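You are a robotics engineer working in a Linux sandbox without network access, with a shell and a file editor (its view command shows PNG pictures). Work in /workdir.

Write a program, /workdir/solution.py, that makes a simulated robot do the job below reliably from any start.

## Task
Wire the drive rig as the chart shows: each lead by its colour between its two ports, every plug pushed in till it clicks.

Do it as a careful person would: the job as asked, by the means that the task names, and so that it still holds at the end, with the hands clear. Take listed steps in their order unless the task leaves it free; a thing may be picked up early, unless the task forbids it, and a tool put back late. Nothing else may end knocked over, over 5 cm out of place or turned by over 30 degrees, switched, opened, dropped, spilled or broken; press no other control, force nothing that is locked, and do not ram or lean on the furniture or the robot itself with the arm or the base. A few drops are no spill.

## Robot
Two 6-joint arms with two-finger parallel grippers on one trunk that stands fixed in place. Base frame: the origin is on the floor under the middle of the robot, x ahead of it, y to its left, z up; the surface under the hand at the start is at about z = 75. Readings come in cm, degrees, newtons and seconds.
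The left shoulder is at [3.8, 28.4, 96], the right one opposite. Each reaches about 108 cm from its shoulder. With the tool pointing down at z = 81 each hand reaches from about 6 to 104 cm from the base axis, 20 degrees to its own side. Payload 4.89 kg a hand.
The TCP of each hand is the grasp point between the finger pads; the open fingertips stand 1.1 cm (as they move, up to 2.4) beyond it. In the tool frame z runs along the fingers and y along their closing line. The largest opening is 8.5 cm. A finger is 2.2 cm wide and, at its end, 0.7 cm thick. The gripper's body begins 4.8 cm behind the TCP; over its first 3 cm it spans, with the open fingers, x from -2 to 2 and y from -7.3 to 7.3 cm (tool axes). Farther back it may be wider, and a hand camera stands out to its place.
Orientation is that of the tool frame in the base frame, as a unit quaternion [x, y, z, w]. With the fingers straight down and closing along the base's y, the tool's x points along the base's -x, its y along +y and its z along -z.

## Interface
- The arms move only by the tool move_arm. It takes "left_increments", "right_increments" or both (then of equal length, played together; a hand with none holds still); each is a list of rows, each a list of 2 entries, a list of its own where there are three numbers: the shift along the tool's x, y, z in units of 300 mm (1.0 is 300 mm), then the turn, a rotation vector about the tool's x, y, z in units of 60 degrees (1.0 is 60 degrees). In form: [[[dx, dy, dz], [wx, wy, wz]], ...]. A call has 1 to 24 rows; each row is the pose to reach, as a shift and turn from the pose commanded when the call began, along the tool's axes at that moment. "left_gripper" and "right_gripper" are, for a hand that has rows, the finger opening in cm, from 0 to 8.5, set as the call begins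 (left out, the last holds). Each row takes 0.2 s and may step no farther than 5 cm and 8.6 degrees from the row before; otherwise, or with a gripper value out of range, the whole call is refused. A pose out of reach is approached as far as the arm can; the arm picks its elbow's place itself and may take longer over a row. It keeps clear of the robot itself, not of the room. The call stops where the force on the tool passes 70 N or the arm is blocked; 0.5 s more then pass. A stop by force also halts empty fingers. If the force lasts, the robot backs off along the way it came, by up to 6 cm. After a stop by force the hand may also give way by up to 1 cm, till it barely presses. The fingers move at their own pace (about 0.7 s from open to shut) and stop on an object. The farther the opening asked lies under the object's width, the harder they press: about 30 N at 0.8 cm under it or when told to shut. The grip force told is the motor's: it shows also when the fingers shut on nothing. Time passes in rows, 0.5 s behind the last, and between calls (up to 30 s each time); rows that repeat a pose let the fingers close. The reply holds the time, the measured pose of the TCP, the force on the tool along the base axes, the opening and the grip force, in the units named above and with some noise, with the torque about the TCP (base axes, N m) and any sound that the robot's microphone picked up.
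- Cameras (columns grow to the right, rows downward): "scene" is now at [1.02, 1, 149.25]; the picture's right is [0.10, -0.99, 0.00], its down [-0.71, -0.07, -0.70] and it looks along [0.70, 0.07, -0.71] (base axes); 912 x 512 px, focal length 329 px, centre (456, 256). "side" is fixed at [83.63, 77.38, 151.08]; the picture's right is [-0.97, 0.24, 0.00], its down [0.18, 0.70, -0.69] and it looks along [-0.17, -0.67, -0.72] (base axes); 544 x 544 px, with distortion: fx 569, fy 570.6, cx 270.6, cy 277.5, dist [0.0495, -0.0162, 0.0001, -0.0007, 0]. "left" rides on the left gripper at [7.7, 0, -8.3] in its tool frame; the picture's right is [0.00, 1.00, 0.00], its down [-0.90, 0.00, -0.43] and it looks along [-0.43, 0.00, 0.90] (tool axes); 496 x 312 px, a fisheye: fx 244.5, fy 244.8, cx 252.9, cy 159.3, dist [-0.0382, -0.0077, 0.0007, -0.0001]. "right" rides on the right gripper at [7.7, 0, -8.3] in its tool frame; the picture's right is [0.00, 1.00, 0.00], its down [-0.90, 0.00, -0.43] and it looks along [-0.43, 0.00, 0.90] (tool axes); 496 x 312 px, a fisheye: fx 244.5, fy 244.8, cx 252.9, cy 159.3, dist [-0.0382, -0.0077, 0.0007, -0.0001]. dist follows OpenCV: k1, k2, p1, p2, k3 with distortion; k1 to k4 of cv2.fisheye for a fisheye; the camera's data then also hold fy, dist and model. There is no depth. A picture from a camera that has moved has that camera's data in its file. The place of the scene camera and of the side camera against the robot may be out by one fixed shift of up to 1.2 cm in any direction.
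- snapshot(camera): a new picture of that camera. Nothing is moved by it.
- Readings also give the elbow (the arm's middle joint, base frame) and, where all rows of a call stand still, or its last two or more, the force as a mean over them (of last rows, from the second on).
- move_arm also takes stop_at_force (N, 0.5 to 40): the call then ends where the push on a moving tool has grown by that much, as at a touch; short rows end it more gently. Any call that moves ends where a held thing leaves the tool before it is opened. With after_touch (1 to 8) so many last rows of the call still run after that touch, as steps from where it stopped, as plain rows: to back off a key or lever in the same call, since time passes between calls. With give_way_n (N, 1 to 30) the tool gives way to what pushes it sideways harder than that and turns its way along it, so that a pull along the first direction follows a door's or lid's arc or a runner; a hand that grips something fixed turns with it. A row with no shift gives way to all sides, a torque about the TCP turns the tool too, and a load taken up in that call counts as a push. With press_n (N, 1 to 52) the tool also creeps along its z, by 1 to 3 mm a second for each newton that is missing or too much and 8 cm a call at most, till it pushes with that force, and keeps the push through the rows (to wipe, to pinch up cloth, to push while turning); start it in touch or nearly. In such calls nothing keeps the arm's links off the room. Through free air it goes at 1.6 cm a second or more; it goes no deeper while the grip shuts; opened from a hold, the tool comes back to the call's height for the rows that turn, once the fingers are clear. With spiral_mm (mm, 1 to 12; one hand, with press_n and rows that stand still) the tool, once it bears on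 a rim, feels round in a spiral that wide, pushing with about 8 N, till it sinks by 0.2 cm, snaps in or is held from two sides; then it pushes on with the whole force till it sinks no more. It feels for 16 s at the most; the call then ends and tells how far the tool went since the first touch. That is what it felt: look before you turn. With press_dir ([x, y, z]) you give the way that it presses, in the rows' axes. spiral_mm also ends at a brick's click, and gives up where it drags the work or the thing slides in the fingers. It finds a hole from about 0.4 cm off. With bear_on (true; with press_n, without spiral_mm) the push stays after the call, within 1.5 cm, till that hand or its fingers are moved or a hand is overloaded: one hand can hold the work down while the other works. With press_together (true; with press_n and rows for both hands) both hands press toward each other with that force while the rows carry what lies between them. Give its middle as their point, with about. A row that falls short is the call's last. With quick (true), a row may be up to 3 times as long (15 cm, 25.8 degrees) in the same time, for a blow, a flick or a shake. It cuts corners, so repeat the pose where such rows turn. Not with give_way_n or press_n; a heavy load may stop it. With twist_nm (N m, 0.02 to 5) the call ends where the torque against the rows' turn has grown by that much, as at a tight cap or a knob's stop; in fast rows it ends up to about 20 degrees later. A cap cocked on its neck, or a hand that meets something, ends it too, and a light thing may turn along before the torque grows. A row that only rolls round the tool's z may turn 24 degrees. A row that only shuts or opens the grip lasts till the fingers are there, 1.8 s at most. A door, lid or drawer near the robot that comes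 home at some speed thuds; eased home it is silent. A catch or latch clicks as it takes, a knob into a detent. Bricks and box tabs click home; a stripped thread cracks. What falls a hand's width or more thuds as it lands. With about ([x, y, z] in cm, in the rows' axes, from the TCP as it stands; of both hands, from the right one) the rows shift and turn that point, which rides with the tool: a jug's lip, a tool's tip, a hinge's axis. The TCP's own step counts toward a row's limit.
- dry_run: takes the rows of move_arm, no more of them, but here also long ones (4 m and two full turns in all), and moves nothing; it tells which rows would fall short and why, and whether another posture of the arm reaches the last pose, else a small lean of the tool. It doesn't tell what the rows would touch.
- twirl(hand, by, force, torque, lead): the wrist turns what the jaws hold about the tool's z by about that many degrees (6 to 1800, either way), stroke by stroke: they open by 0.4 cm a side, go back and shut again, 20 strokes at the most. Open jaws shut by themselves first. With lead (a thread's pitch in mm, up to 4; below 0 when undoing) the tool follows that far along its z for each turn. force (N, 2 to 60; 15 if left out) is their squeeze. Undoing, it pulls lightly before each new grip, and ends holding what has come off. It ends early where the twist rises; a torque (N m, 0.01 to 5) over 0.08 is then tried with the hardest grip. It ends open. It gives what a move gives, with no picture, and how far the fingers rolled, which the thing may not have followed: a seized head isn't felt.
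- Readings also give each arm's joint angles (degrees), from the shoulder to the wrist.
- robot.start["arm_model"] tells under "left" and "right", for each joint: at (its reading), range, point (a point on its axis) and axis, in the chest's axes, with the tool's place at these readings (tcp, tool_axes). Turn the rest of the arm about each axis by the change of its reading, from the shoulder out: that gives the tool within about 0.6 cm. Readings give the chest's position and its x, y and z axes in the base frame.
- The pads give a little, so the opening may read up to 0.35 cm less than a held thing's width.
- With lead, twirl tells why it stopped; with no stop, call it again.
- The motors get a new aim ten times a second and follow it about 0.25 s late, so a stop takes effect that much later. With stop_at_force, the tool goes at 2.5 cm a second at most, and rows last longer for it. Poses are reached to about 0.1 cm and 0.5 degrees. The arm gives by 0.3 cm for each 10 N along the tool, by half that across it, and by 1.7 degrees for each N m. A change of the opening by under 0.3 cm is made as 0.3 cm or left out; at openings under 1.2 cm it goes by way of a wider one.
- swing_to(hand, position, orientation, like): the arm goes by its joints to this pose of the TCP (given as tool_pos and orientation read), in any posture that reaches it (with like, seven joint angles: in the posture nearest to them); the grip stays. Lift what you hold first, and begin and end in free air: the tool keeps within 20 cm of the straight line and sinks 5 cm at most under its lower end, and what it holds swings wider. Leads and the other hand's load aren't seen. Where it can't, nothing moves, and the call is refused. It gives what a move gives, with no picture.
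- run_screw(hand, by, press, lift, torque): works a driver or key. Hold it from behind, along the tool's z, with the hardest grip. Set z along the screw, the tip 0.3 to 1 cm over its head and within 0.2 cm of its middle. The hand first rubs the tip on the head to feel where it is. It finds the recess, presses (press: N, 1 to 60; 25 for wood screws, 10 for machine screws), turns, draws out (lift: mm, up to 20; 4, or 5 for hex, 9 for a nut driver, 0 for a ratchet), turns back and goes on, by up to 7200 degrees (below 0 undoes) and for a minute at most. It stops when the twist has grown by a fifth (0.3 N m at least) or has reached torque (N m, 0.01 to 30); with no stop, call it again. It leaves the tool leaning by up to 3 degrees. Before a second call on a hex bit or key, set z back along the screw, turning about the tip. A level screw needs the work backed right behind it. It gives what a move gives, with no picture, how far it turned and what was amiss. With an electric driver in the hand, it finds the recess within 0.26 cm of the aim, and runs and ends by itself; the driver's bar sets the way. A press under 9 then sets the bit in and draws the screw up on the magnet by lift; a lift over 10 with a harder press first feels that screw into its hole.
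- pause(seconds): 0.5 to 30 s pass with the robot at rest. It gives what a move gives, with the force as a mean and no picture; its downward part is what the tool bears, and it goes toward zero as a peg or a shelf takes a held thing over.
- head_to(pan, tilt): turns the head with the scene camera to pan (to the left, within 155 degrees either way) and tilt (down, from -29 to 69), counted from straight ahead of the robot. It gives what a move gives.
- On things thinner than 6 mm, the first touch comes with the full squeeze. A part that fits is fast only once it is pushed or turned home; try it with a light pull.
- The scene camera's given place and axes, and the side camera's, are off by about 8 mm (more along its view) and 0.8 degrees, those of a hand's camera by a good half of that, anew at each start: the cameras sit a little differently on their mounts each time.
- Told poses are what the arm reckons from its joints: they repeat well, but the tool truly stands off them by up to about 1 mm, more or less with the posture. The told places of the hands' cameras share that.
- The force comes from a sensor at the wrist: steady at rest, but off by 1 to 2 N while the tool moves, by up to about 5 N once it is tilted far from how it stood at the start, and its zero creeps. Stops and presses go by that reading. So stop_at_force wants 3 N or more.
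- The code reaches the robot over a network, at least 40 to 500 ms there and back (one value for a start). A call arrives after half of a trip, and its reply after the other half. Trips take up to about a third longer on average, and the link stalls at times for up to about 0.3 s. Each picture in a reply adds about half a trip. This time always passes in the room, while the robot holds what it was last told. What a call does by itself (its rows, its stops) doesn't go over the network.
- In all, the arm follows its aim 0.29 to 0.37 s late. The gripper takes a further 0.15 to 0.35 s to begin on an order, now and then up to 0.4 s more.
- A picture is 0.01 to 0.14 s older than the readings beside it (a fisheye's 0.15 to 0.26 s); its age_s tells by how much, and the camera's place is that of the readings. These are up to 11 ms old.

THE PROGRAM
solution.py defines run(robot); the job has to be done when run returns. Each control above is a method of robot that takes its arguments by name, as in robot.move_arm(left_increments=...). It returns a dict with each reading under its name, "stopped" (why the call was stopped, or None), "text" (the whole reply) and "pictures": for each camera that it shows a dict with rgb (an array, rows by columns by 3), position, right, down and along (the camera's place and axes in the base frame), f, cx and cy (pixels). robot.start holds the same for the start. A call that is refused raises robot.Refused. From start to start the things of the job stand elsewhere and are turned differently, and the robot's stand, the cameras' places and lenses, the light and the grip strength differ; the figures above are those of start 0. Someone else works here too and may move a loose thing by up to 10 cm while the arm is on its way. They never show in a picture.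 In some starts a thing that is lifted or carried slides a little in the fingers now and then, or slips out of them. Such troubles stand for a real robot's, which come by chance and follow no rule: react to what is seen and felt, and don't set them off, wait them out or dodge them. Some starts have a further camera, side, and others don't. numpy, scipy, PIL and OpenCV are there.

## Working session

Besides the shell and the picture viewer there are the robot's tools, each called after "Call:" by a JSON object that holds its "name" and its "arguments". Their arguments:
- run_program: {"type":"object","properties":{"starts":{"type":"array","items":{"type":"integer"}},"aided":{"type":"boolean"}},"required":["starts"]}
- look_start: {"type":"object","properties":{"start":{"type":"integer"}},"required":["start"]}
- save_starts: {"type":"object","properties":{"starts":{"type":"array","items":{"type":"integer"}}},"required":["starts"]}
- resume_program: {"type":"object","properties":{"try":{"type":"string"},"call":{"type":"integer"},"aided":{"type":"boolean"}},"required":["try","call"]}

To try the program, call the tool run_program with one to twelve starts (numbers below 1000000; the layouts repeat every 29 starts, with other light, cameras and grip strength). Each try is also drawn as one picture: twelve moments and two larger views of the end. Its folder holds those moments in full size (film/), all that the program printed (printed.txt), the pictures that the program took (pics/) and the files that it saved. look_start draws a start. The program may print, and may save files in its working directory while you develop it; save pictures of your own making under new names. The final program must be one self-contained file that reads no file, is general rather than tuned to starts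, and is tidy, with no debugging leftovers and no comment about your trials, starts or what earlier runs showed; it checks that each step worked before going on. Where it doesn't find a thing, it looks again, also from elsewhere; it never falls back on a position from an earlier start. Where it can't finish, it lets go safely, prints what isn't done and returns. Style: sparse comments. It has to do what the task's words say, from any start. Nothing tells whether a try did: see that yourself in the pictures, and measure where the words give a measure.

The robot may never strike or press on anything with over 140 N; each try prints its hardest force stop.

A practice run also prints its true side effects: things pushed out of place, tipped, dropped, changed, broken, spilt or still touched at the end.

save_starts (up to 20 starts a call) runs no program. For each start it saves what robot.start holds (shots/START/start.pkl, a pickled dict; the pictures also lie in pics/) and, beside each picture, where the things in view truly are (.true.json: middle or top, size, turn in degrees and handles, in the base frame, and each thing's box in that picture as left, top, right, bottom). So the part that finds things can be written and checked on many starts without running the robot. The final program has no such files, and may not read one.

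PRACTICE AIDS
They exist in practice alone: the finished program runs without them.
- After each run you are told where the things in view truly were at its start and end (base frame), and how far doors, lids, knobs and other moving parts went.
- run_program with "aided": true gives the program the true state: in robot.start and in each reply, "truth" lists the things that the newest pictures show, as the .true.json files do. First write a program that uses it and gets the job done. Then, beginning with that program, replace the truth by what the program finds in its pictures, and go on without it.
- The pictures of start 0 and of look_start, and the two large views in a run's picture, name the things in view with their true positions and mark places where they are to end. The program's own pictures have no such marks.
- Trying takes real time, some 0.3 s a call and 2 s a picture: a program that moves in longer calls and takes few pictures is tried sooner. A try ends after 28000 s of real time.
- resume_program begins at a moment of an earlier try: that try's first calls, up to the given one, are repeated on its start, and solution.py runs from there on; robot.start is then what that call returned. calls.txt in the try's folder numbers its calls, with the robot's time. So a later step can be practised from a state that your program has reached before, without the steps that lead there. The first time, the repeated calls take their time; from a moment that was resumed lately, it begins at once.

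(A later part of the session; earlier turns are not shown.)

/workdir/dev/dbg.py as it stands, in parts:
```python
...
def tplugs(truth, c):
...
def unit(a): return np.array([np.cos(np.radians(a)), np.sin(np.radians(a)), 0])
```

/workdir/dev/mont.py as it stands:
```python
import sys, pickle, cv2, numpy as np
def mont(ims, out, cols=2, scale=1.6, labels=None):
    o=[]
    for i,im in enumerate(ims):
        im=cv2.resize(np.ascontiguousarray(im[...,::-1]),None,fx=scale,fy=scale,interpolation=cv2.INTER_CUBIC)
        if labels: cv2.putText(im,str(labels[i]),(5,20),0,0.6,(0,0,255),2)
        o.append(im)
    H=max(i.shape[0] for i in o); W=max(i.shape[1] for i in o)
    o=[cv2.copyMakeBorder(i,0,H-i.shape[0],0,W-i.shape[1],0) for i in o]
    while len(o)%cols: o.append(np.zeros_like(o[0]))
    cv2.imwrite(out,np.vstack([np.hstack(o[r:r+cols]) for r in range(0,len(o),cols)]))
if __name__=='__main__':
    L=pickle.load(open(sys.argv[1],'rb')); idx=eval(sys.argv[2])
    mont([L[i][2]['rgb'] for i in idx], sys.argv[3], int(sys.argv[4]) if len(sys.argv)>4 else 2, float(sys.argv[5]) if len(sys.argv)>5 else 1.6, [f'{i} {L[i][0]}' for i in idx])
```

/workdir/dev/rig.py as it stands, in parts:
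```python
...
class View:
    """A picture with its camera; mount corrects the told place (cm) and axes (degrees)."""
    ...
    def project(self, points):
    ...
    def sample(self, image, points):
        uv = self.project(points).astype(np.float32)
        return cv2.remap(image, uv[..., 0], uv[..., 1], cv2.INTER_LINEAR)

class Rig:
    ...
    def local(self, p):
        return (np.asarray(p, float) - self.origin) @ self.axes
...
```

Call:
{"name": "run_program", "arguments": {"starts": [1,2,3,8,9,10,11,12,14,15,24,26], "aided": true}}

```text
start 1: the program ran to its end; ended at 83 s after 49 calls; force stops 0; side effects: none; picture: runs/006_start1/film.png
truly, at the start (base frame, cm): red lead middle [86.6, 12.6, 75.3]; red plug middle [87.2, 29.0, 75.7], turned -2.0 degrees; red plug middle [86.0, -3.8, 75.7], turned 178.0 degrees; yellow lead middle [60.8, -13.7, 75.3]; yellow plug middle [63.5, 2.5, 75.7], turned -10.0 degrees; yellow plug middle [58.0, -29.9, 75.7], turned 170.0 degrees; green lead middle [67.8, 22.4, 75.3]; green plug middle [65.3, 38.6, 75.7], turned 9.0 degrees; green plug middle [70.2, 6.2, 75.7], turned -171.0 degrees; blue lead middle [83.0, -21.2, 75.3]; blue plug middle [81.8, -4.7, 75.7], turned 4.0 degrees; blue plug middle [84.2, -37.8, 75.7], turned -176.0 degrees; white lead middle [68.5, -18.5, 75.3]; white plug middle [72.3, -2.3, 75.7], turned -13.0 degrees; white plug middle [64.6, -34.6, 75.7], turned 167.0 degrees
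truly, at the end (base frame, cm): red lead middle [86.6, 12.6, 75.3]; red plug middle [87.2, 29.0, 75.7], turned -2.0 degrees; red plug middle [86.0, -3.8, 75.7], turned 178.0 degrees; yellow lead middle [60.8, -13.7, 75.3]; yellow plug middle [63.5, 2.5, 75.7], turned -10.0 degrees; yellow plug middle [58.0, -29.9, 75.7], turned 170.0 degrees; green lead middle [67.8, 22.4, 75.3]; green plug middle [65.3, 38.6, 75.7], turned 9.0 degrees; green plug middle [70.2, 6.2, 75.7], turned -171.0 degrees; blue lead middle [83.0, -21.2, 75.3]; blue plug middle [81.8, -4.7, 75.7], turned 4.0 degrees; blue plug middle [84.2, -37.8, 75.7], turned -176.0 degrees; white lead middle [68.5, -18.5, 75.3]; white plug middle [72.3, -2.3, 75.7], turned -13.0 degrees; white plug middle [64.6, -34.6, 75.7], turned 167.0 degrees
rig [89.97 -1.31 74.97] 0.09319424003170453 {'left': array([-0.11, -0.28,  0.32,  0.08,  0.37,  0.37]), 'right': array([ 0.38,  0.26, -0.21, -0.36,  0.11,  0.24])} 0.14833836102019404 [3, 3, 5, 3, 6, 5, 5, 4, 4, 4]

start 2: the program ran to its end; ended at 74 s after 48 calls; force stops 0; side effects: none; picture: runs/006_start2/film.png
truly, at the start (base frame, cm): red lead middle [80.6, 41.3, 75.3]; red plug middle [86.0, 56.8, 75.7], turned -19.0 degrees; red plug middle [75.2, 25.8, 75.7], turned 161.0 degrees; yellow lead middle [53.6, -7.6, 75.3]; yellow plug middle [53.0, 8.8, 75.7], turned 2.0 degrees; yellow plug middle [54.1, -24.0, 75.7], turned -178.0 degrees; green lead middle [70.5, 29.3, 75.3]; green plug middle [76.8, 44.5, 75.7], turned -23.0 degrees; green plug middle [64.2, 14.2, 75.7], turned 157.0 degrees; blue lead middle [82.9, -5.7, 75.3]; blue plug middle [82.7, 10.9, 75.7], turned 0.0 degrees; blue plug middle [83.0, -22.3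, 75.7], turned -180.0 degrees; white lead middle [75.1, -14.1, 75.3]; white plug middle [70.3, 1.8, 75.7], turned 17.0 degrees; white plug middle [79.8, -30.0, 75.7], turned -163.0 degrees
truly, at the end (base frame, cm): red lead middle [80.6, 41.3, 75.3]; red plug middle [86.0, 56.8, 75.7], turned -19.0 degrees; red plug middle [75.2, 25.8, 75.7], turned 161.0 degrees; yellow lead middle [53.6, -7.6, 75.3]; yellow plug middle [53.0, 8.8, 75.7], turned 2.0 degrees; yellow plug middle [54.1, -24.0, 75.7], turned -178.0 degrees; green lead middle [70.5, 29.3, 75.3]; green plug middle [76.8, 44.5, 75.7], turned -23.0 degrees; green plug middle [64.2, 14.2, 75.7], turned 157.0 degrees; blue lead middle [82.9, -5.7, 75.3]; blue plug middle [82.7, 10.9, 75.7], turned 0.0 degrees; blue plug middle [83.0, -22.3, 75.7], turned -180.0 degrees; white lead middle [75.1, -14.1, 75.3]; white plug middle [70.3, 1.8, 75.7], turned 17.0 degrees; white plug middle [79.8, -30.0, 75.7], turned -163.0 degrees
rig [84.95  8.88 74.97] -0.17249431070059343 {'left': array([ 0.83,  0.14, -1.11, -0.16, -0.27, -0.11]), 'right': array([-0.18,  0.49,  0.2 ,  0.18, -0.54, -0.31])} 0.15391667537727471 [2, 2, 5, 3, 5, 5, 5, 4, 3, 4]

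start 3: the program ran to its end; ended at 70 s after 48 calls; force stops 0; side effects: none; picture: runs/006_start3/film.png
truly, at the start (base frame, cm): red lead middle [68.7, 13.6, 75.3]; red plug middle [71.9, 29.7, 75.7], turned -11.0 degrees; red plug middle [65.6, -2.6, 75.7], turned 169.0 degrees; yellow lead middle [53.6, -20.6, 75.3]; yellow plug middle [53.5, -4.1, 75.7], turned 0.0 degrees; yellow plug middle [53.7, -37.0, 75.7], turned -180.0 degrees; green lead middle [54.1, 4.9, 75.3]; green plug middle [51.9, 21.2, 75.7], turned 8.0 degrees; green plug middle [56.3, -11.4, 75.7], turned -172.0 degrees; blue lead middle [78.0, -24.6, 75.3]; blue plug middle [77.4, -8.0, 75.7], turned 2.0 degrees; blue plug middle [78.6, -41.2, 75.7], turned -178.0 degrees; white lead middle [74.1, -36.5, 75.3]; white plug middle [73.6, -19.9, 75.7], turned 2.0 degrees; white plug middle [74.6, -53.0, 75.7], turned -178.0 degrees
truly, at the end (base frame, cm): red lead middle [68.7, 13.6, 75.3]; red plug middle [71.9, 29.7, 75.7], turned -11.0 degrees; red plug middle [65.6, -2.6, 75.7], turned 169.0 degrees; yellow lead middle [53.6, -20.6, 75.3]; yellow plug middle [53.5, -4.1, 75.7], turned 0.0 degrees; yellow plug middle [53.7, -37.0, 75.7], turned -180.0 degrees; green lead middle [54.1, 4.9, 75.3]; green plug middle [51.9, 21.2, 75.7], turned 8.0 degrees; green plug middle [56.3, -11.4, 75.7], turned -172.0 degrees; blue lead middle [78.0, -24.6, 75.3]; blue plug middle [77.4, -8.0, 75.7], turned 2.0 degrees; blue plug middle [78.6, -41.2, 75.7], turned -178.0 degrees; white lead middle [74.1, -36.5, 75.3]; white plug middle [73.6, -19.9, 75.7], turned 2.0 degrees; white plug middle [74.6, -53.0, 75.7], turned -178.0 degrees
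rig [ 80.01 -11.25  74.9 ] -0.08452113150494725 {'left': array([-0.34,  0.03, -1.29, -0.09, -0.45, -0.03]), 'right': array([-0.23, -0.24, -0.06,  0.02, -0.19, -0.23])} 0.13244042571599834 [3, 2, 5, 3, 5, 5, 4, 4, 4, 4]

start 8: the program ran to its end; ended at 91 s after 47 calls; force stops 0; side effects: none; picture: runs/006_start8/film.png
truly, at the start (base frame, cm): red lead middle [82.3, 23.0, 75.3]; red plug middle [75.8, 38.0, 75.7], turned 13.0 degrees; red plug middle [87.3, 7.8, 75.7], turned -175.0 degrees; yellow lead middle [63.1, -9.7, 75.3]; yellow plug middle [59.5, 6.3, 75.7], turned 13.0 degrees; yellow plug middle [66.7, -25.7, 75.7], turned -167.0 degrees; green lead middle [81.8, 13.8, 75.4]; green plug middle [85.1, 29.7, 75.7], turned -2.0 degrees; green plug middle [78.0, -2.1, 75.7], turned 177.0 degrees; blue lead middle [84.4, -23.1, 75.3]; blue plug middle [84.1, -6.6, 75.7], turned 1.0 degrees; blue plug middle [84.7, -39.8, 75.7], turned -179.0 degrees; white lead middle [70.5, -8.5, 75.3]; white plug middle [65.1, 7.2, 75.7], turned 19.0 degrees; white plug middle [75.9, -24.2, 75.7], turned -161.0 degrees
truly, at the end (base frame, cm): red lead middle [82.3, 23.0, 75.3]; red plug middle [75.8, 38.0, 75.7], turned 13.0 degrees; red plug middle [87.3, 7.8, 75.7], turned -175.0 degrees; yellow lead middle [63.1, -9.7, 75.3]; yellow plug middle [59.5, 6.3, 75.7], turned 13.0 degrees; yellow plug middle [66.7, -25.7, 75.7], turned -167.0 degrees; green lead middle [81.8, 13.8, 75.4]; green plug middle [85.1, 29.7, 75.7], turned -2.0 degrees; green plug middle [78.0, -2.1, 75.7], turned 177.0 degrees; blue lead middle [84.4, -23.1, 75.3]; blue plug middle [84.1, -6.6, 75.7], turned 1.0 degrees; blue plug middle [84.7, -39.8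, 75.7], turned -179.0 degrees; white lead middle [70.5, -8.5, 75.3]; white plug middle [65.1, 7.2, 75.7], turned 19.0 degrees; white plug middle [75.9, -24.2, 75.7], turned -161.0 degrees
rig [90.01  3.68 74.94] 0.0007929566365057572 {'left': array([ 0.41,  0.24,  0.73, -0.36, -0.26, -0.62]), 'right': array([ 0.59, -0.45,  1.1 , -0.27, -0.2 ,  0.1 ])} 0.11609979511132451 [3, 4, 5, 3, 6, 5, 5, 4, 3, 4]

start 9: the program ran to its end; ended at 76 s after 48 calls; force stops 0; side effects: none; picture: runs/006_start9/film.png
truly, at the start (base frame, cm): red lead middle [83.7, 0.4, 75.3]; red plug middle [83.2, 16.8, 75.7], turned 2.0 degrees; red plug middle [84.2, -16.0, 75.7], turned -178.0 degrees; yellow lead middle [57.7, -23.3, 75.3]; yellow plug middle [61.3, -7.3, 75.7], turned -13.0 degrees; yellow plug middle [54.1, -39.4, 75.7], turned 167.0 degrees; green lead middle [76.3, 14.3, 75.3]; green plug middle [73.2, 30.5, 75.7], turned 11.0 degrees; green plug middle [79.3, -1.8, 75.7], turned -169.0 degrees; blue lead middle [80.3, -26.5, 75.3]; blue plug middle [80.7, -10.0, 75.7], turned -1.0 degrees; blue plug middle [80.5, -43.1, 75.7], turned -174.0 degrees; white lead middle [80.2, -41.8, 75.3]; white plug middle [83.4, -25.6, 75.7], turned -11.0 degrees; white plug middle [77.0, -58.1, 75.7], turned 169.0 degrees
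truly, at the end (base frame, cm): red lead middle [83.7, 0.4, 75.3]; red plug middle [83.2, 16.8, 75.7], turned 2.0 degrees; red plug middle [84.2, -16.0, 75.7], turned -178.0 degrees; yellow lead middle [57.7, -23.3, 75.3]; yellow plug middle [61.3, -7.3, 75.7], turned -13.0 degrees; yellow plug middle [54.1, -39.4, 75.7], turned 167.0 degrees; green lead middle [76.3, 14.3, 75.3]; green plug middle [73.2, 30.5, 75.7], turned 11.0 degrees; green plug middle [79.3, -1.8, 75.7], turned -169.0 degrees; blue lead middle [80.3, -26.5, 75.3]; blue plug middle [80.7, -10.0, 75.7], turned -1.0 degrees; blue plug middle [80.5, -43.1, 75.7], turned -174.0 degrees; white lead middle [80.2, -41.8, 75.3]; white plug middle [83.4, -25.6, 75.7], turned -11.0 degrees; white plug middle [77.0, -58.1, 75.7], turned 169.0 degrees
rig [ 84.93 -11.24  74.93] 0.09449647033006925 {'left': array([ 0.19,  0.17, -0.67,  0.02, -0.02,  0.2 ]), 'right': array([-0.16,  0.18,  0.49,  0.08, -0.03, -0.32])} 0.10312175552223835 [3, 3, 5, 3, 5, 5, 4, 4, 3, 4]

start 10: the program ran to its end; ended at 87 s after 48 calls; force stops 0; side effects: none; picture: runs/006_start10/film.png
truly, at the start (base frame, cm): red lead middle [83.6, 26.8, 75.3]; red plug middle [83.5, 43.2, 75.7], turned 0.0 degrees; red plug middle [83.7, 10.4, 75.7], turned -180.0 degrees; yellow lead middle [67.6, -24.4, 75.3]; yellow plug middle [72.2, -8.6, 75.7], turned -16.0 degrees; yellow plug middle [63.0, -40.1, 75.7], turned 164.0 degrees; green lead middle [73.9, 31.6, 75.3]; green plug middle [69.2, 47.3, 75.7], turned 17.0 degrees; green plug middle [78.6, 15.8, 75.7], turned -163.0 degrees; blue lead middle [77.8, -6.5, 75.3]; blue plug middle [73.6, 9.6, 75.7], turned 15.0 degrees; blue plug middle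 [81.9, -22.5, 75.7], turned -165.0 degrees; white lead middle [66.5, -15.5, 75.3]; white plug middle [68.6, 1.0, 75.7], turned -7.0 degrees; white plug middle [64.2, -31.9, 75.7], turned 171.0 degrees
truly, at the end (base frame, cm): red lead middle [83.6, 26.8, 75.3]; red plug middle [83.5, 43.2, 75.7], turned 0.0 degrees; red plug middle [83.7, 10.4, 75.7], turned -180.0 degrees; yellow lead middle [67.6, -24.4, 75.3]; yellow plug middle [72.2, -8.6, 75.7], turned -16.0 degrees; yellow plug middle [63.0, -40.1, 75.7], turned 164.0 degrees; green lead middle [73.9, 31.6, 75.3]; green plug middle [69.2, 47.3, 75.7], turned 17.0 degrees; green plug middle [78.6, 15.8, 75.7], turned -163.0 degrees; blue lead middle [77.8, -6.5, 75.3]; blue plug middle [73.6, 9.6, 75.7], turned 15.0 degrees; blue plug middle [81.9, -22.5, 75.7], turned -165.0 degrees; white lead middle [66.5, -15.5, 75.3]; white plug middle [68.6, 1.0, 75.7], turned -7.0 degrees; white plug middle [64.2, -31.9, 75.7], turned 171.0 degrees
rig [84.99  3.78 74.96] -0.04986111540815078 {'left': array([-0.18, -0.3 , -0.74,  0.05,  0.  ,  0.32]), 'right': array([-0.03, -0.23, -0.33, -0.03,  0.08,  0.35])} 0.1404793221524301 [2, 2, 5, 3, 5, 5, 4, 5, 4, 4]

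start 11: the program ran to its end; ended at 73 s after 49 calls; force stops 0; side effects: none; picture: runs/006_start11/film.png
truly, at the start (base frame, cm): red lead middle [66.5, 23.0, 75.3]; red plug middle [62.2, 38.8, 75.7], turned 15.0 degrees; red plug middle [70.8, 7.1, 75.7], turned -165.0 degrees; yellow lead middle [57.9, -17.9, 75.3]; yellow plug middle [54.3, -1.9, 75.7], turned 13.0 degrees; yellow plug middle [61.5, -34.0, 75.7], turned -167.0 degrees; green lead middle [69.4, 36.2, 75.3]; green plug middle [73.3, 52.1, 75.7], turned -12.0 degrees; green plug middle [63.6, 20.9, 75.7], turned 153.0 degrees; blue lead middle [72.6, -10.1, 75.3]; blue plug middle [77.9, 5.6, 75.7], turned -19.0 degrees; blue plug middle [67.2, -25.8, 75.7], turned 161.0 degrees; white lead middle [72.6, -20.0, 75.3]; white plug middle [72.0, -3.4, 75.7], turned 1.0 degrees; white plug middle [73.3, -36.6, 75.7], turned -178.0 degrees
truly, at the end (base frame, cm): red lead middle [66.5, 23.0, 75.3]; red plug middle [62.2, 38.8, 75.7], turned 15.0 degrees; red plug middle [70.8, 7.1, 75.7], turned -165.0 degrees; yellow lead middle [57.9, -17.9, 75.3]; yellow plug middle [54.3, -1.9, 75.7], turned 13.0 degrees; yellow plug middle [61.5, -34.0, 75.7], turned -167.0 degrees; green lead middle [69.4, 36.2, 75.3]; green plug middle [73.3, 52.1, 75.7], turned -12.0 degrees; green plug middle [63.6, 20.9, 75.7], turned 153.0 degrees; blue lead middle [72.6, -10.1, 75.3]; blue plug middle [77.9, 5.6, 75.7], turned -19.0 degrees; blue plug middle [67.2, -25.8, 75.7], turned 161.0 degrees; white lead middle [72.6, -20.0, 75.3]; white plug middle [72.0, -3.4, 75.7], turned 1.0 degrees; white plug middle [73.3, -36.6, 75.7], turned -178.0 degrees
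rig [84.99  3.73 74.91] 0.046794409965154535 {'left': array([-0.01, -0.01, -0.78, -0.55, -0.17,  0.14]), 'right': array([-0.23,  0.37,  0.05,  0.05, -0.2 ,  0.38])} 0.13731161115183 [3, 3, 5, 3, 5, 5, 5, 4, 3, 4]

start 12: the program ran to its end; ended at 89 s after 48 calls; force stops 0; side effects: none; picture: runs/006_start12/film.png
truly, at the start (base frame, cm): red lead middle [85.0, 23.8, 75.3]; red plug middle [89.2, 39.5, 75.7], turned -11.0 degrees; red plug middle [82.0, 7.8, 75.7], turned 176.0 degrees; yellow lead middle [54.0, -9.4, 75.3]; yellow plug middle [47.4, 5.6, 75.7], turned 24.0 degrees; yellow plug middle [60.7, -24.4, 75.7], turned -156.0 degrees; green lead middle [82.6, 29.4, 75.4]; green plug middle [78.5, 45.2, 75.7], turned 12.0 degrees; green plug middle [87.5, 13.8, 75.7], turned -165.0 degrees; blue lead middle [85.1, -24.5, 75.3]; blue plug middle [83.0, -8.0, 75.7], turned 6.0 degrees; blue plug middle [87.6, -40.9, 75.7], turned -171.0 degrees; white lead middle [79.9, -15.8, 75.3]; white plug middle [82.6, 0.6, 75.7], turned -11.0 degrees; white plug middle [77.5, -32.2, 75.7], turned 171.0 degrees
truly, at the end (base frame, cm): red lead middle [85.0, 23.8, 75.3]; red plug middle [89.2, 39.5, 75.7], turned -11.0 degrees; red plug middle [82.0, 7.8, 75.7], turned 176.0 degrees; yellow lead middle [54.0, -9.4, 75.3]; yellow plug middle [47.4, 5.6, 75.7], turned 24.0 degrees; yellow plug middle [60.7, -24.4, 75.7], turned -156.0 degrees; green lead middle [82.6, 29.4, 75.4]; green plug middle [78.5, 45.2, 75.7], turned 12.0 degrees; green plug middle [87.5, 13.8, 75.7], turned -165.0 degrees; blue lead middle [85.1, -24.5, 75.3]; blue plug middle [83.0, -8.0, 75.7], turned 6.0 degrees; blue plug middle [87.6, -40.9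, 75.7], turned -171.0 degrees; white lead middle [79.9, -15.8, 75.3]; white plug middle [82.6, 0.6, 75.7], turned -11.0 degrees; white plug middle [77.5, -32.2, 75.7], turned 171.0 degrees
rig [89.97 -1.26 74.98] 0.20064402294053033 {'left': array([-0.33,  0.11,  1.13,  0.52, -0.08, -0.12]), 'right': array([ 0.63,  0.04,  0.67, -0.03,  0.1 , -0.13])} 0.12326745338668843 [4, 3, 5, 3, 6, 5, 5, 4, 4, 4]

start 14: the program ran to its end; ended at 78 s after 49 calls; force stops 0; side effects: none; picture: runs/006_start14/film.png
truly, at the start (base frame, cm): red lead middle [75.0, 20.1, 75.4]; red plug middle [74.7, 36.5, 75.7], turned 1.0 degrees; red plug middle [75.0, 3.6, 75.7], turned -180.0 degrees; yellow lead middle [50.3, -15.2, 75.3]; yellow plug middle [50.2, 1.2, 75.7], turned 0.0 degrees; yellow plug middle [50.3, -31.6, 75.7], turned -180.0 degrees; green lead middle [74.5, 26.8, 75.3]; green plug middle [71.1, 42.9, 75.7], turned 12.0 degrees; green plug middle [77.8, 10.8, 75.7], turned -169.0 degrees; blue lead middle [63.4, -20.7, 75.3]; blue plug middle [61.6, -4.2, 75.7], turned 7.0 degrees; blue plug middle [65.4, -37.2, 75.7], turned -172.0 degrees; white lead middle [67.3, -13.8, 75.3]; white plug middle [68.9, 2.8, 75.7], turned -6.0 degrees; white plug middle [65.7, -30.3, 75.7], turned 176.0 degrees
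truly, at the end (base frame, cm): red lead middle [75.0, 20.1, 75.4]; red plug middle [74.7, 36.5, 75.7], turned 1.0 degrees; red plug middle [75.0, 3.6, 75.7], turned -180.0 degrees; yellow lead middle [50.3, -15.2, 75.3]; yellow plug middle [50.2, 1.2, 75.7], turned 0.0 degrees; yellow plug middle [50.3, -31.6, 75.7], turned -180.0 degrees; green lead middle [74.5, 26.8, 75.3]; green plug middle [71.1, 42.9, 75.7], turned 12.0 degrees; green plug middle [77.8, 10.8, 75.7], turned -169.0 degrees; blue lead middle [63.4, -20.7, 75.3]; blue plug middle [61.6, -4.2, 75.7], turned 7.0 degrees; blue plug middle [65.4, -37.2, 75.7], turned -172.0 degrees; white lead middle [67.3, -13.8, 75.3]; white plug middle [68.9, 2.8, 75.7], turned -6.0 degrees; white plug middle [65.7, -30.3, 75.7], turned 176.0 degrees
rig [84.94 -6.25 74.91] -0.17606628365355273 {'left': array([ 0.34,  0.31,  0.7 , -0.17, -0.69,  0.16]), 'right': array([ 0.28,  0.1 , -0.11,  0.13,  0.18,  0.65])} 0.11081844572009913 [1, 2, 5, 3, 6, 5, 5, 4, 3, 4]

start 15: the program ran to its end; ended at 94 s after 49 calls; force stops 0; side effects: none; picture: runs/006_start15/film.png
truly, at the start (base frame, cm): red lead middle [87.0, 33.6, 75.3]; red plug middle [89.8, 49.8, 75.7], turned -10.0 degrees; red plug middle [84.2, 17.4, 75.7], turned 170.0 degrees; yellow lead middle [70.4, -24.8, 75.3]; yellow plug middle [66.9, -8.8, 75.7], turned 12.0 degrees; yellow plug middle [73.9, -40.9, 75.7], turned -168.0 degrees; green lead middle [74.5, 22.6, 75.3]; green plug middle [69.9, 38.3, 75.7], turned 16.0 degrees; green plug middle [79.0, 6.8, 75.7], turned -164.0 degrees; blue lead middle [89.0, -9.5, 75.3]; blue plug middle [89.2, 7.1, 75.7], turned -1.0 degrees; blue plug middle [88.8,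 -26.1, 75.7], turned 179.0 degrees; white lead middle [80.0, -3.7, 75.3]; white plug middle [73.5, 11.6, 75.7], turned 23.0 degrees; white plug middle [86.5, -18.9, 75.7], turned -157.0 degrees
truly, at the end (base frame, cm): red lead middle [87.0, 33.6, 75.3]; red plug middle [89.8, 49.8, 75.7], turned -10.0 degrees; red plug middle [84.2, 17.4, 75.7], turned 170.0 degrees; yellow lead middle [70.4, -24.8, 75.3]; yellow plug middle [66.9, -8.8, 75.7], turned 12.0 degrees; yellow plug middle [73.9, -40.9, 75.7], turned -168.0 degrees; green lead middle [74.5, 22.6, 75.3]; green plug middle [69.9, 38.3, 75.7], turned 16.0 degrees; green plug middle [79.0, 6.8, 75.7], turned -164.0 degrees; blue lead middle [89.0, -9.5, 75.3]; blue plug middle [89.2, 7.1, 75.7], turned -1.0 degrees; blue plug middle [88.8, -26.1, 75.7], turned 179.0 degrees; white lead middle [80.0, -3.7, 75.3]; white plug middle [73.5, 11.6, 75.7], turned 23.0 degrees; white plug middle [86.5, -18.9, 75.7], turned -157.0 degrees
rig [90.03  3.7  75.06] -0.1630097821465152 {'left': array([-0.22, -0.21, -0.07,  0.1 ,  0.16,  0.37]), 'right': array([-0.28, -0.18,  0.57, -0.18, -0.25,  0.22])} 0.08351791218467497 [3, 3, 5, 3, 6, 5, 5, 4, 4, 4]

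start 24: the program ran to its end; ended at 75 s after 48 calls; force stops 0; side effects: none; picture: runs/006_start24/film.png
truly, at the start (base frame, cm): red lead middle [70.3, 26.6, 75.4]; red plug middle [65.1, 42.2, 75.7], turned 15.0 degrees; red plug middle [75.9, 11.2, 75.7], turned -161.0 degrees; yellow lead middle [54.7, -11.3, 75.3]; yellow plug middle [58.2, 4.7, 75.7], turned -13.0 degrees; yellow plug middle [51.1, -27.4, 75.7], turned 167.0 degrees; green lead middle [68.5, 37.5, 75.3]; green plug middle [70.5, 53.8, 75.7], turned -7.0 degrees; green plug middle [66.4, 21.2, 75.7], turned 173.0 degrees; blue lead middle [73.5, -2.1, 75.3]; blue plug middle [71.5, 14.4, 75.7], turned 7.0 degrees; blue plug middle [75.5, -18.6, 75.7], turned -173.0 degrees; white lead middle [68.8, -10.0, 75.3]; white plug middle [71.0, 6.5, 75.7], turned -8.0 degrees; white plug middle [66.5, -26.4, 75.7], turned 172.0 degrees; wiring chart middle [101.1, 10.0, 91.8], turned -90.0 degrees
truly, at the end (base frame, cm): red lead middle [70.3, 26.6, 75.4]; red plug middle [65.1, 42.2, 75.7], turned 15.0 degrees; red plug middle [75.9, 11.2, 75.7], turned -161.0 degrees; yellow lead middle [54.7, -11.3, 75.3]; yellow plug middle [58.2, 4.7, 75.7], turned -13.0 degrees; yellow plug middle [51.1, -27.4, 75.7], turned 167.0 degrees; green lead middle [68.5, 37.5, 75.3]; green plug middle [70.5, 53.8, 75.7], turned -7.0 degrees; green plug middle [66.4, 21.2, 75.7], turned 173.0 degrees; blue lead middle [73.5, -2.1, 75.3]; blue plug middle [71.5, 14.4, 75.7], turned 7.0 degrees; blue plug middle [75.5, -18.6, 75.7], turned -173.0 degrees; white lead middle [68.8, -10.0, 75.3]; white plug middle [71.0, 6.5, 75.7], turned -8.0 degrees; white plug middle [66.5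, -26.4, 75.7], turned 172.0 degrees
rig [79.96  8.78 74.95] 0.06451028293549052 {'left': array([ 0.32,  0.16, -0.24, -0.03,  0.02, -0.27]), 'right': array([ 0.53,  0.46,  0.69, -0.09, -0.02, -0.41])} 0.13287190425227272 [3, 3, 5, 3, 5, 5, 5, 4, 3, 4]

start 26: the program ran to its end; ended at 74 s after 49 calls; force stops 0; side effects: none; picture: runs/006_start26/film.png
truly, at the start (base frame, cm): red lead middle [82.3, 26.6, 75.3]; red plug middle [81.9, 43.1, 75.7], turned 2.0 degrees; red plug middle [82.8, 10.2, 75.7], turned -178.0 degrees; yellow lead middle [67.6, -24.2, 75.2]; yellow plug middle [65.2, -8.0, 75.7], turned 5.0 degrees; yellow plug middle [70.1, -40.5, 75.7], turned -172.0 degrees; green lead middle [57.7, 18.9, 75.3]; green plug middle [61.8, 34.8, 75.7], turned -14.0 degrees; green plug middle [53.7, 3.0, 75.7], turned 166.0 degrees; blue lead middle [78.2, -12.8, 75.3]; blue plug middle [78.2, 3.7, 75.7], turned 5.0 degrees; blue plug middle [74.3, -28.8, 75.7], turned 160.0 degrees; white lead middle [78.7, -26.5, 75.3]; white plug middle [67.9, -14.5, 75.7], turned 43.0 degrees; white plug middle [81.8, -41.3, 75.7], turned 165.0 degrees
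truly, at the end (base frame, cm): red lead middle [82.3, 26.6, 75.3]; red plug middle [81.9, 43.1, 75.7], turned 2.0 degrees; red plug middle [82.8, 10.2, 75.7], turned -178.0 degrees; yellow lead middle [67.6, -24.2, 75.2]; yellow plug middle [65.2, -8.0, 75.7], turned 5.0 degrees; yellow plug middle [70.1, -40.5, 75.7], turned -172.0 degrees; green lead middle [57.7, 18.9, 75.3]; green plug middle [61.8, 34.8, 75.7], turned -14.0 degrees; green plug middle [53.7, 3.0, 75.7], turned 166.0 degrees; blue lead middle [78.2, -12.8, 75.3]; blue plug middle [78.2, 3.7, 75.7], turned 5.0 degrees; blue plug middle [74.3, -28.8, 75.7], turned 160.0 degrees; white lead middle [78.7, -26.5, 75.3]; white plug middle [67.9, -14.5, 75.7], turned 43.0 degrees; white plug middle [81.8, -41.3, 75.7], turned 165.0 degrees
rig [84.95  3.77 74.94] 0.10107600882756373 {'left': array([-0.09, -0.26,  0.04, -0.23, -0.52,  0.01]), 'right': array([ 0.5 , -0.28, -0.08,  0.14, -0.18, -0.46])} 0.09299887417347463 [5, 4, 5, 3, 6, 5, 6, 5, 4, 4]
```

```bash
cd /workdir; cat > dev/data.py <<'EOF'
import sys, pickle, glob; sys.path.insert(0,'dev')
exec(open('dev/rig.py').read()); exec(open('dev/arm.py').read()); exec(open('dev/dbg.py').read())
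def load(d):
    L=pickle.load(open(d+'/log.pkl','rb')); X=pickle.load(open(d+'/extra.pkl','rb'))
    return L,Rig(*X['rig']),X['mount']
RUNS=sorted(glob.glob('runs/006_*'))
EOF
cat > dev/t5.py <<'EOF'
exec(open('dev/data.py').read())
from mont import mont
ims=[];lab=[]
for d in RUNS:
    L,rig,m=load(d)
    for l in L:
        if l[0]=='survey' and l[1]=='right': ims.append(l[2]['rgb']); lab.append(d[9:]); break
mont(ims,'v/a.png',3,1.1,lab)
ims=[];lab=[]
for d in RUNS:
    L,rig,m=load(d)
    for l in L:
        if l[0].startswith('close white'): ims.append(l[2]['rgb'][70:250,130:380]); lab.append(d[9:])
mont(ims,'v/b.png',6,1.1,lab)
EOF
python3 dev/t5.py
```

```text
(no output)
```

View /workdir/v/a.png

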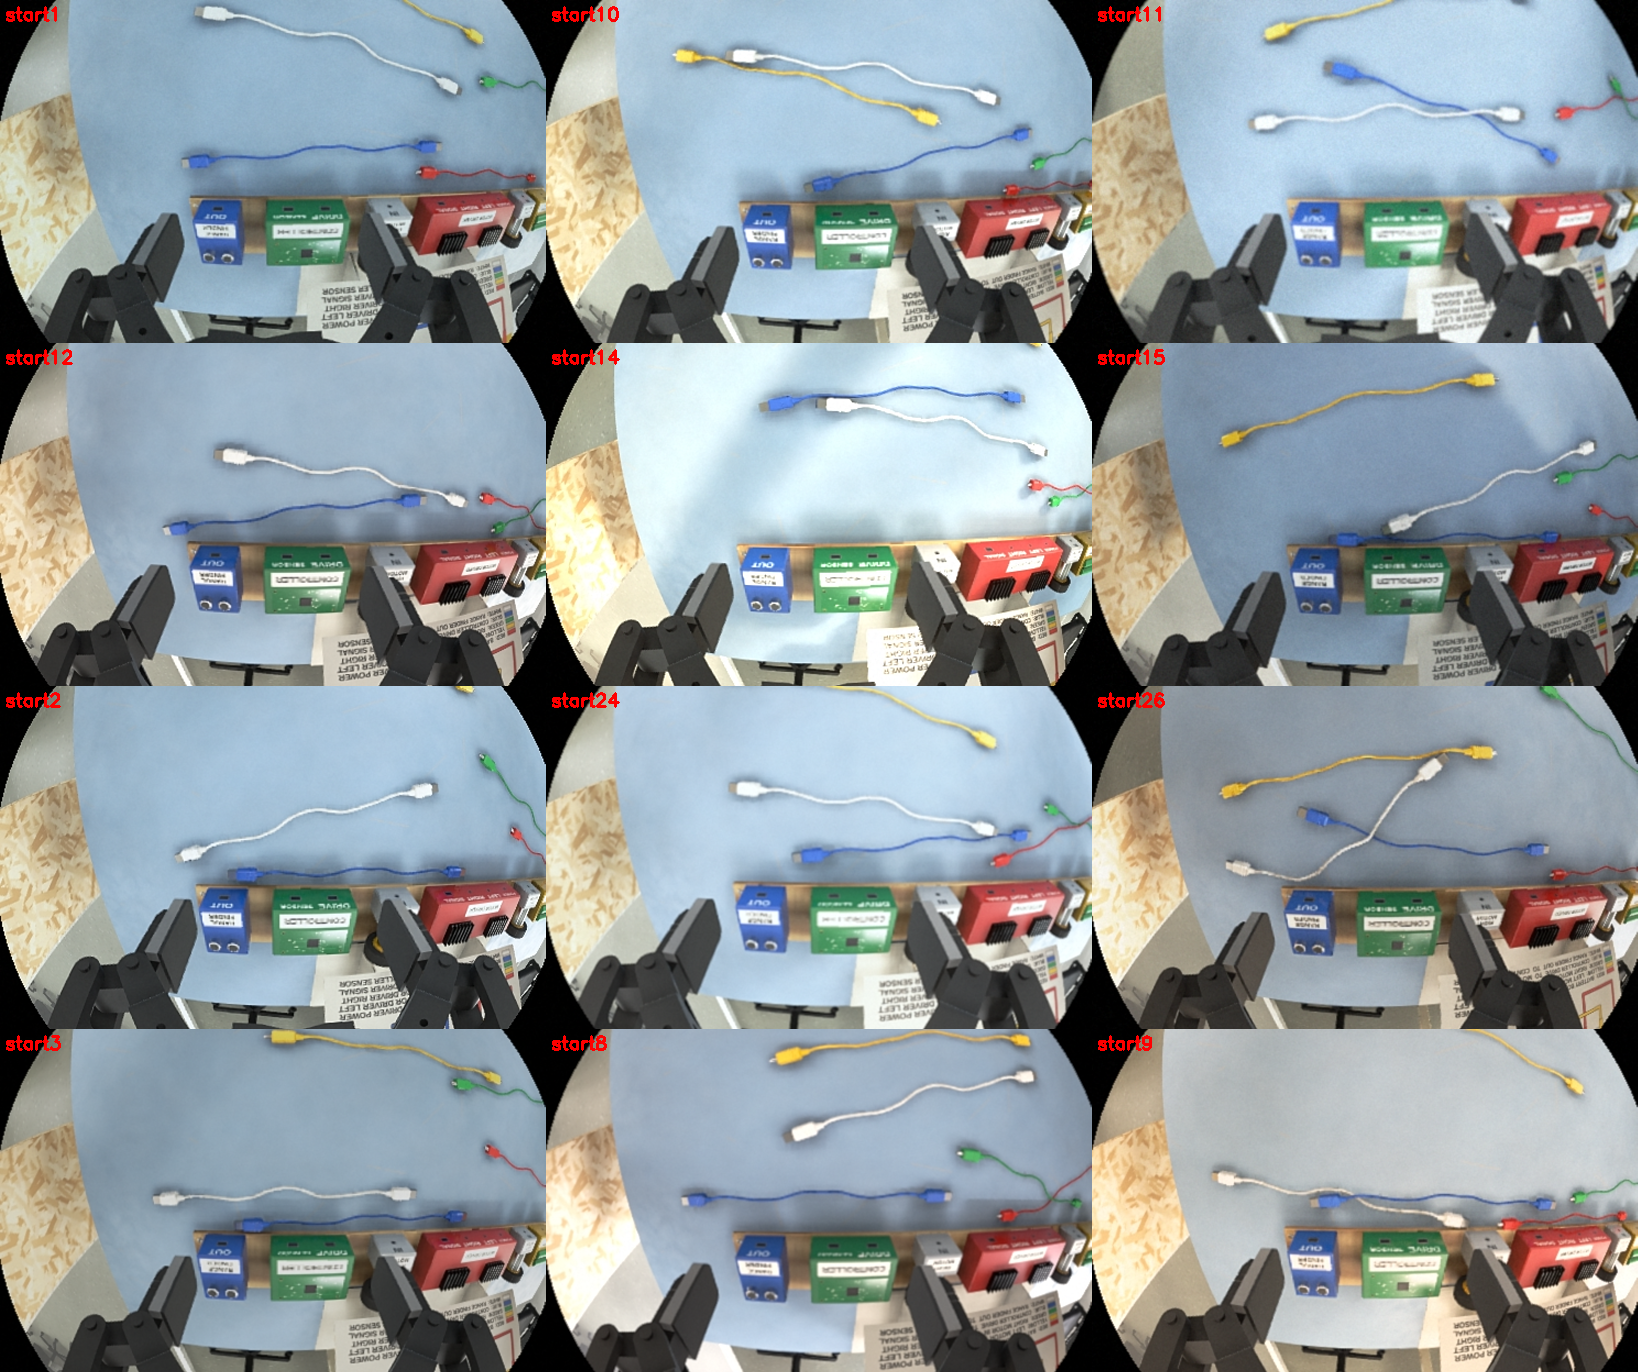

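View /workdir/v/b.png

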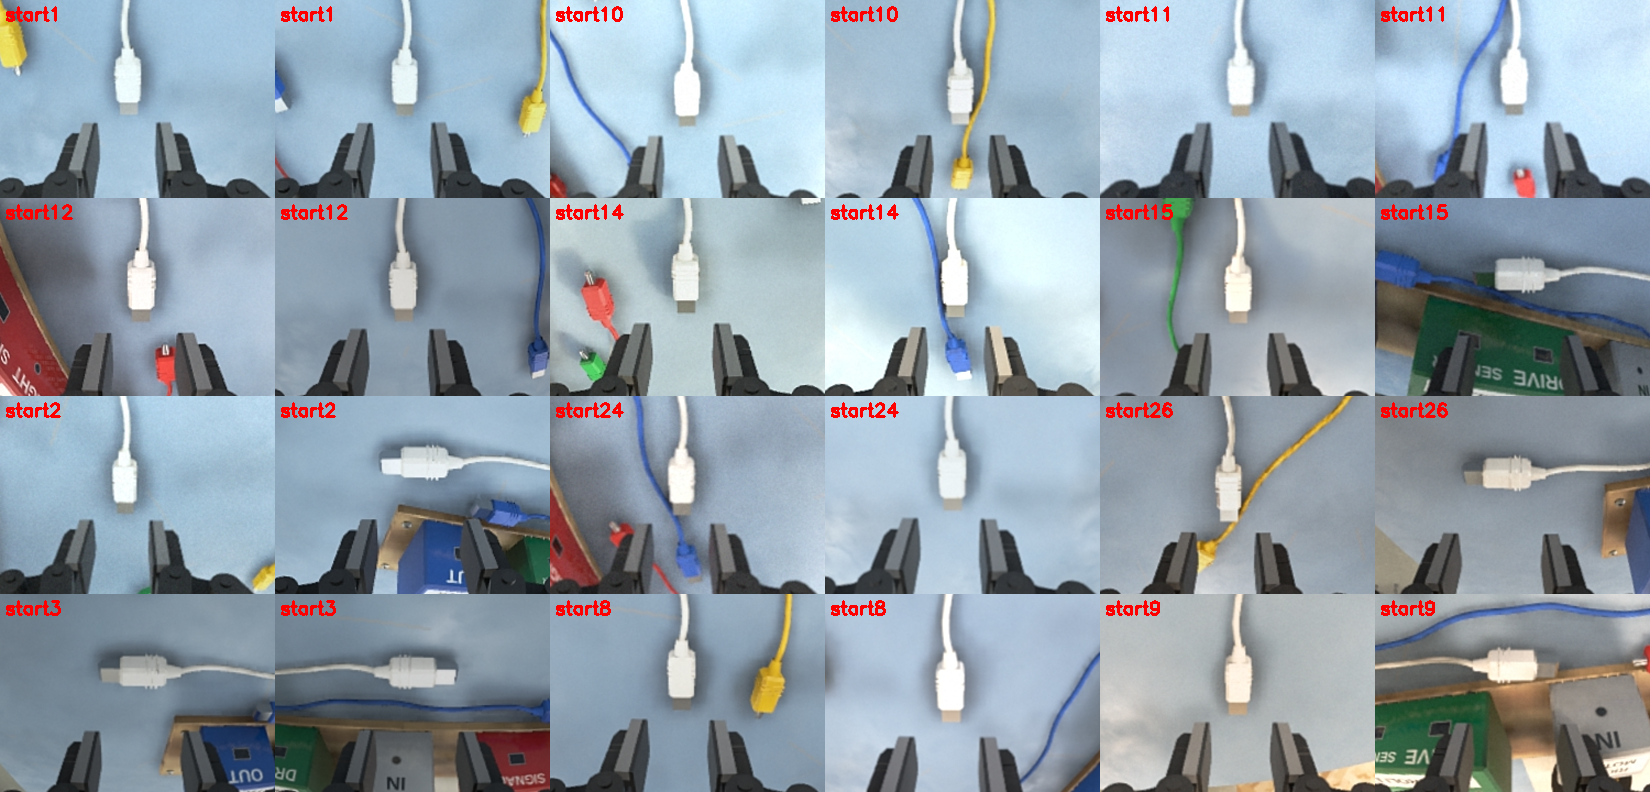

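```bash
cd /workdir; cat > dev/t6.py <<'EOF'
exec(open('dev/data.py').read())
import collections
acc=collections.defaultdict(list); D=collections.defaultdict(list)
for d in RUNS:
    L,rig,m=load(d)
    truth=[l for l in L if l[0]=='scene'][0][3]['truth']
    for l in L:
        if l[0].startswith('close'):
            _,c,x,y=l[0].split(); p,hd,t=min(tplugs(truth,c),key=lambda q:abs(q[0][1]-float(y)))
            v=View(l[2],m[l[1]]); side=rig.local(p)[0]>-7
            A,B=np.meshgrid(np.arange(-350,350)*0.01,np.arange(-150,150)*0.01)
            for z in (75.7,76.4):
                P=p*[1,1,0]+[0,0,z]+A[...,None]*unit(hd)+B[...,None]*unit(hd+90)
                im=v.sample(v.rgb,P).astype(float)
                if side and np.dot(v.at-p,unit(hd+90))<0: im=im[::-1]
                acc[(c if c in('blue','white') else 'red' if c=='red' else 'x',side,z)].append(im)
        if l[0].startswith(('close','survey')):
            v=View(l[2],m[l[1]]); lg=np.log(v.rgb+8.); bg=np.log(cv2.medianBlur(v.rgb,61 if l[0][0]=='c' else 31)+8.)
            for c in ('red','yellow','green','blue','white'):
                for p,hd,t in tplugs(truth,c):
                    if rig.local(p)[0]>-4 or np.linalg.norm(v.at-p)>(20 if l[0][0]=='c' else 50): continue
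                    for a in (-.6,0,.6):
                        u,w=v.project(p+a*unit(hd)).round().astype(int)
                        if 60<u<436 and 5<w<180: D[c].append((lg-bg)[w,u])
rows=[]
for c in ('red','blue','white'):
  for side in (True,False):
    r=[]
    for z in (75.7,76.4):
        im=np.mean(acc[(c,side,z)],0).astype(np.uint8)[...,::-1].copy()
        for a in np.arange(-3,3.1,.5): cv2.line(im,(int(350+a*100),0),(int(350+a*100),25 if a%1 else 50),(0,0,0),1)
        for a in np.arange(-1,1.1,.5): cv2.line(im,(0,int(150+a*100)),(25 if a%1 else 50,int(150+a*100)),(0,0,0),1)
        r.append(im[20:280])
    rows.append(np.hstack(r))
cv2.imwrite('v/a.png',np.vstack(rows))
for c,d in D.items():
    d=np.array(d); F=np.c_[d,d[:,0]-d[:,1],d[:,1]-d[:,2],d[:,0]-d[:,2]]
    print(c,len(d)); print(np.percentile(F,[0.5,5,50,95,99.5],axis=0))
EOF
python3 dev/t6.py
```

```text
Still running in the background as job /tmp/bash_jobs.1000/0ba16c274b42 (pid 1848).
```

View /workdir/v/a.png

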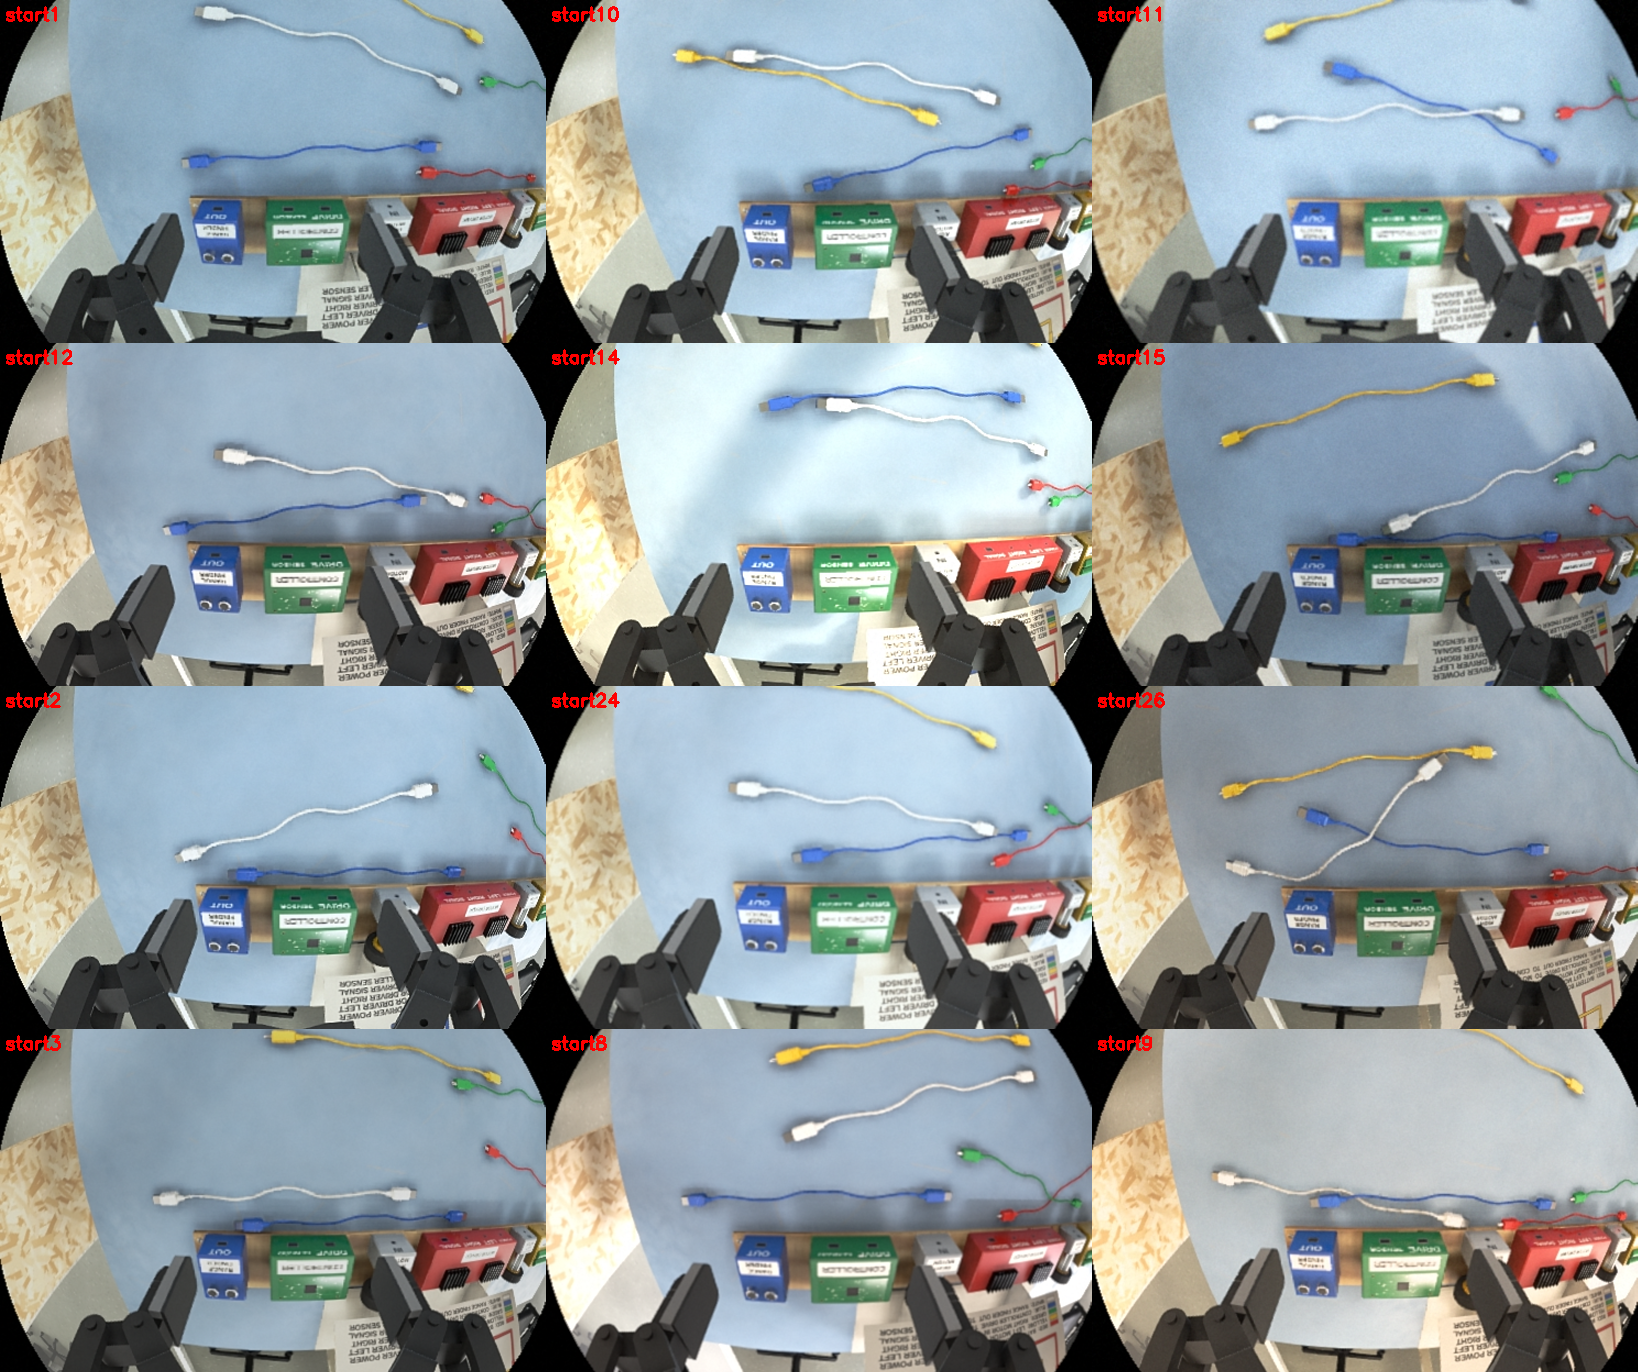

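```bash
cd /workdir; sed -i "s/acc\[(c if c in('blue','white') else 'red' if c=='red' else 'x',side,z)\].append(im)/k=(c,side,z); acc[k]=[(acc[k][0] if acc[k] else 0)+im,(acc[k][1] if acc[k] else 0)+1]/; s/np.mean(acc\[(c,side,z)\],0)/(acc[(c,side,z)][0]\/acc[(c,side,z)][1])/; s/D\[c\].append((lg-bg)\[w,u\])/D[c].append(lg[w,u]-bg[w,u])/" dev/t6.py; export OMP_NUM_THREADS=1; time timeout 200 python3 dev/t6.py
```

```text
yellow 192
[[ 0.02 -0.   -1.2   0.01  0.1   0.12]
 [ 0.16  0.05 -0.94  0.06  0.37  0.47]
 [ 0.41  0.23 -0.52  0.18  0.75  0.92]
 [ 0.54  0.3  -0.24  0.28  1.17  1.44]
 [ 0.59  0.35 -0.1   0.3   1.41  1.71]]
green 176
[[-0.73 -0.07 -0.63 -0.75  0.18 -0.11]
 [-0.59  0.02 -0.59 -0.67  0.34 -0.09]
 [-0.45  0.1  -0.46 -0.56  0.57  0.01]
 [-0.03  0.3  -0.04 -0.32  0.65  0.07]
 [ 0.15  0.39  0.08 -0.2   0.68  0.1 ]]
blue 159
[[-0.63 -0.38 -0.07 -0.36 -0.42 -0.72]
 [-0.54 -0.28  0.05 -0.31 -0.4  -0.68]
 [-0.36 -0.13  0.17 -0.22 -0.31 -0.53]
 [-0.02  0.05  0.3  -0.06 -0.14 -0.23]
 [ 0.09  0.23  0.35 -0.01 -0.11 -0.16]]
white 205
[[ 0.18  0.1   0.03 -0.01 -0.01 -0.02]
 [ 0.27  0.16  0.08  0.04  0.03  0.08]
 [ 0.44  0.33  0.24  0.11  0.1   0.21]
 [ 0.6   0.49  0.39  0.15  0.14  0.26]
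 [ 0.65  0.54  0.46  0.16  0.16  0.28]]
red 102
[[ 0.12 -0.72 -0.91  0.36 -0.01  0.39]
 [ 0.21 -0.66 -0.87  0.58  0.09  0.71]
 [ 0.43 -0.51 -0.69  0.89  0.17  1.05]
 [ 0.64 -0.06 -0.14  1.07  0.24  1.28]
 [ 0.68  0.16  0.1   1.14  0.25  1.36]]
real	0m5.185s
user	0m4.823s
sys	0m0.311s
```

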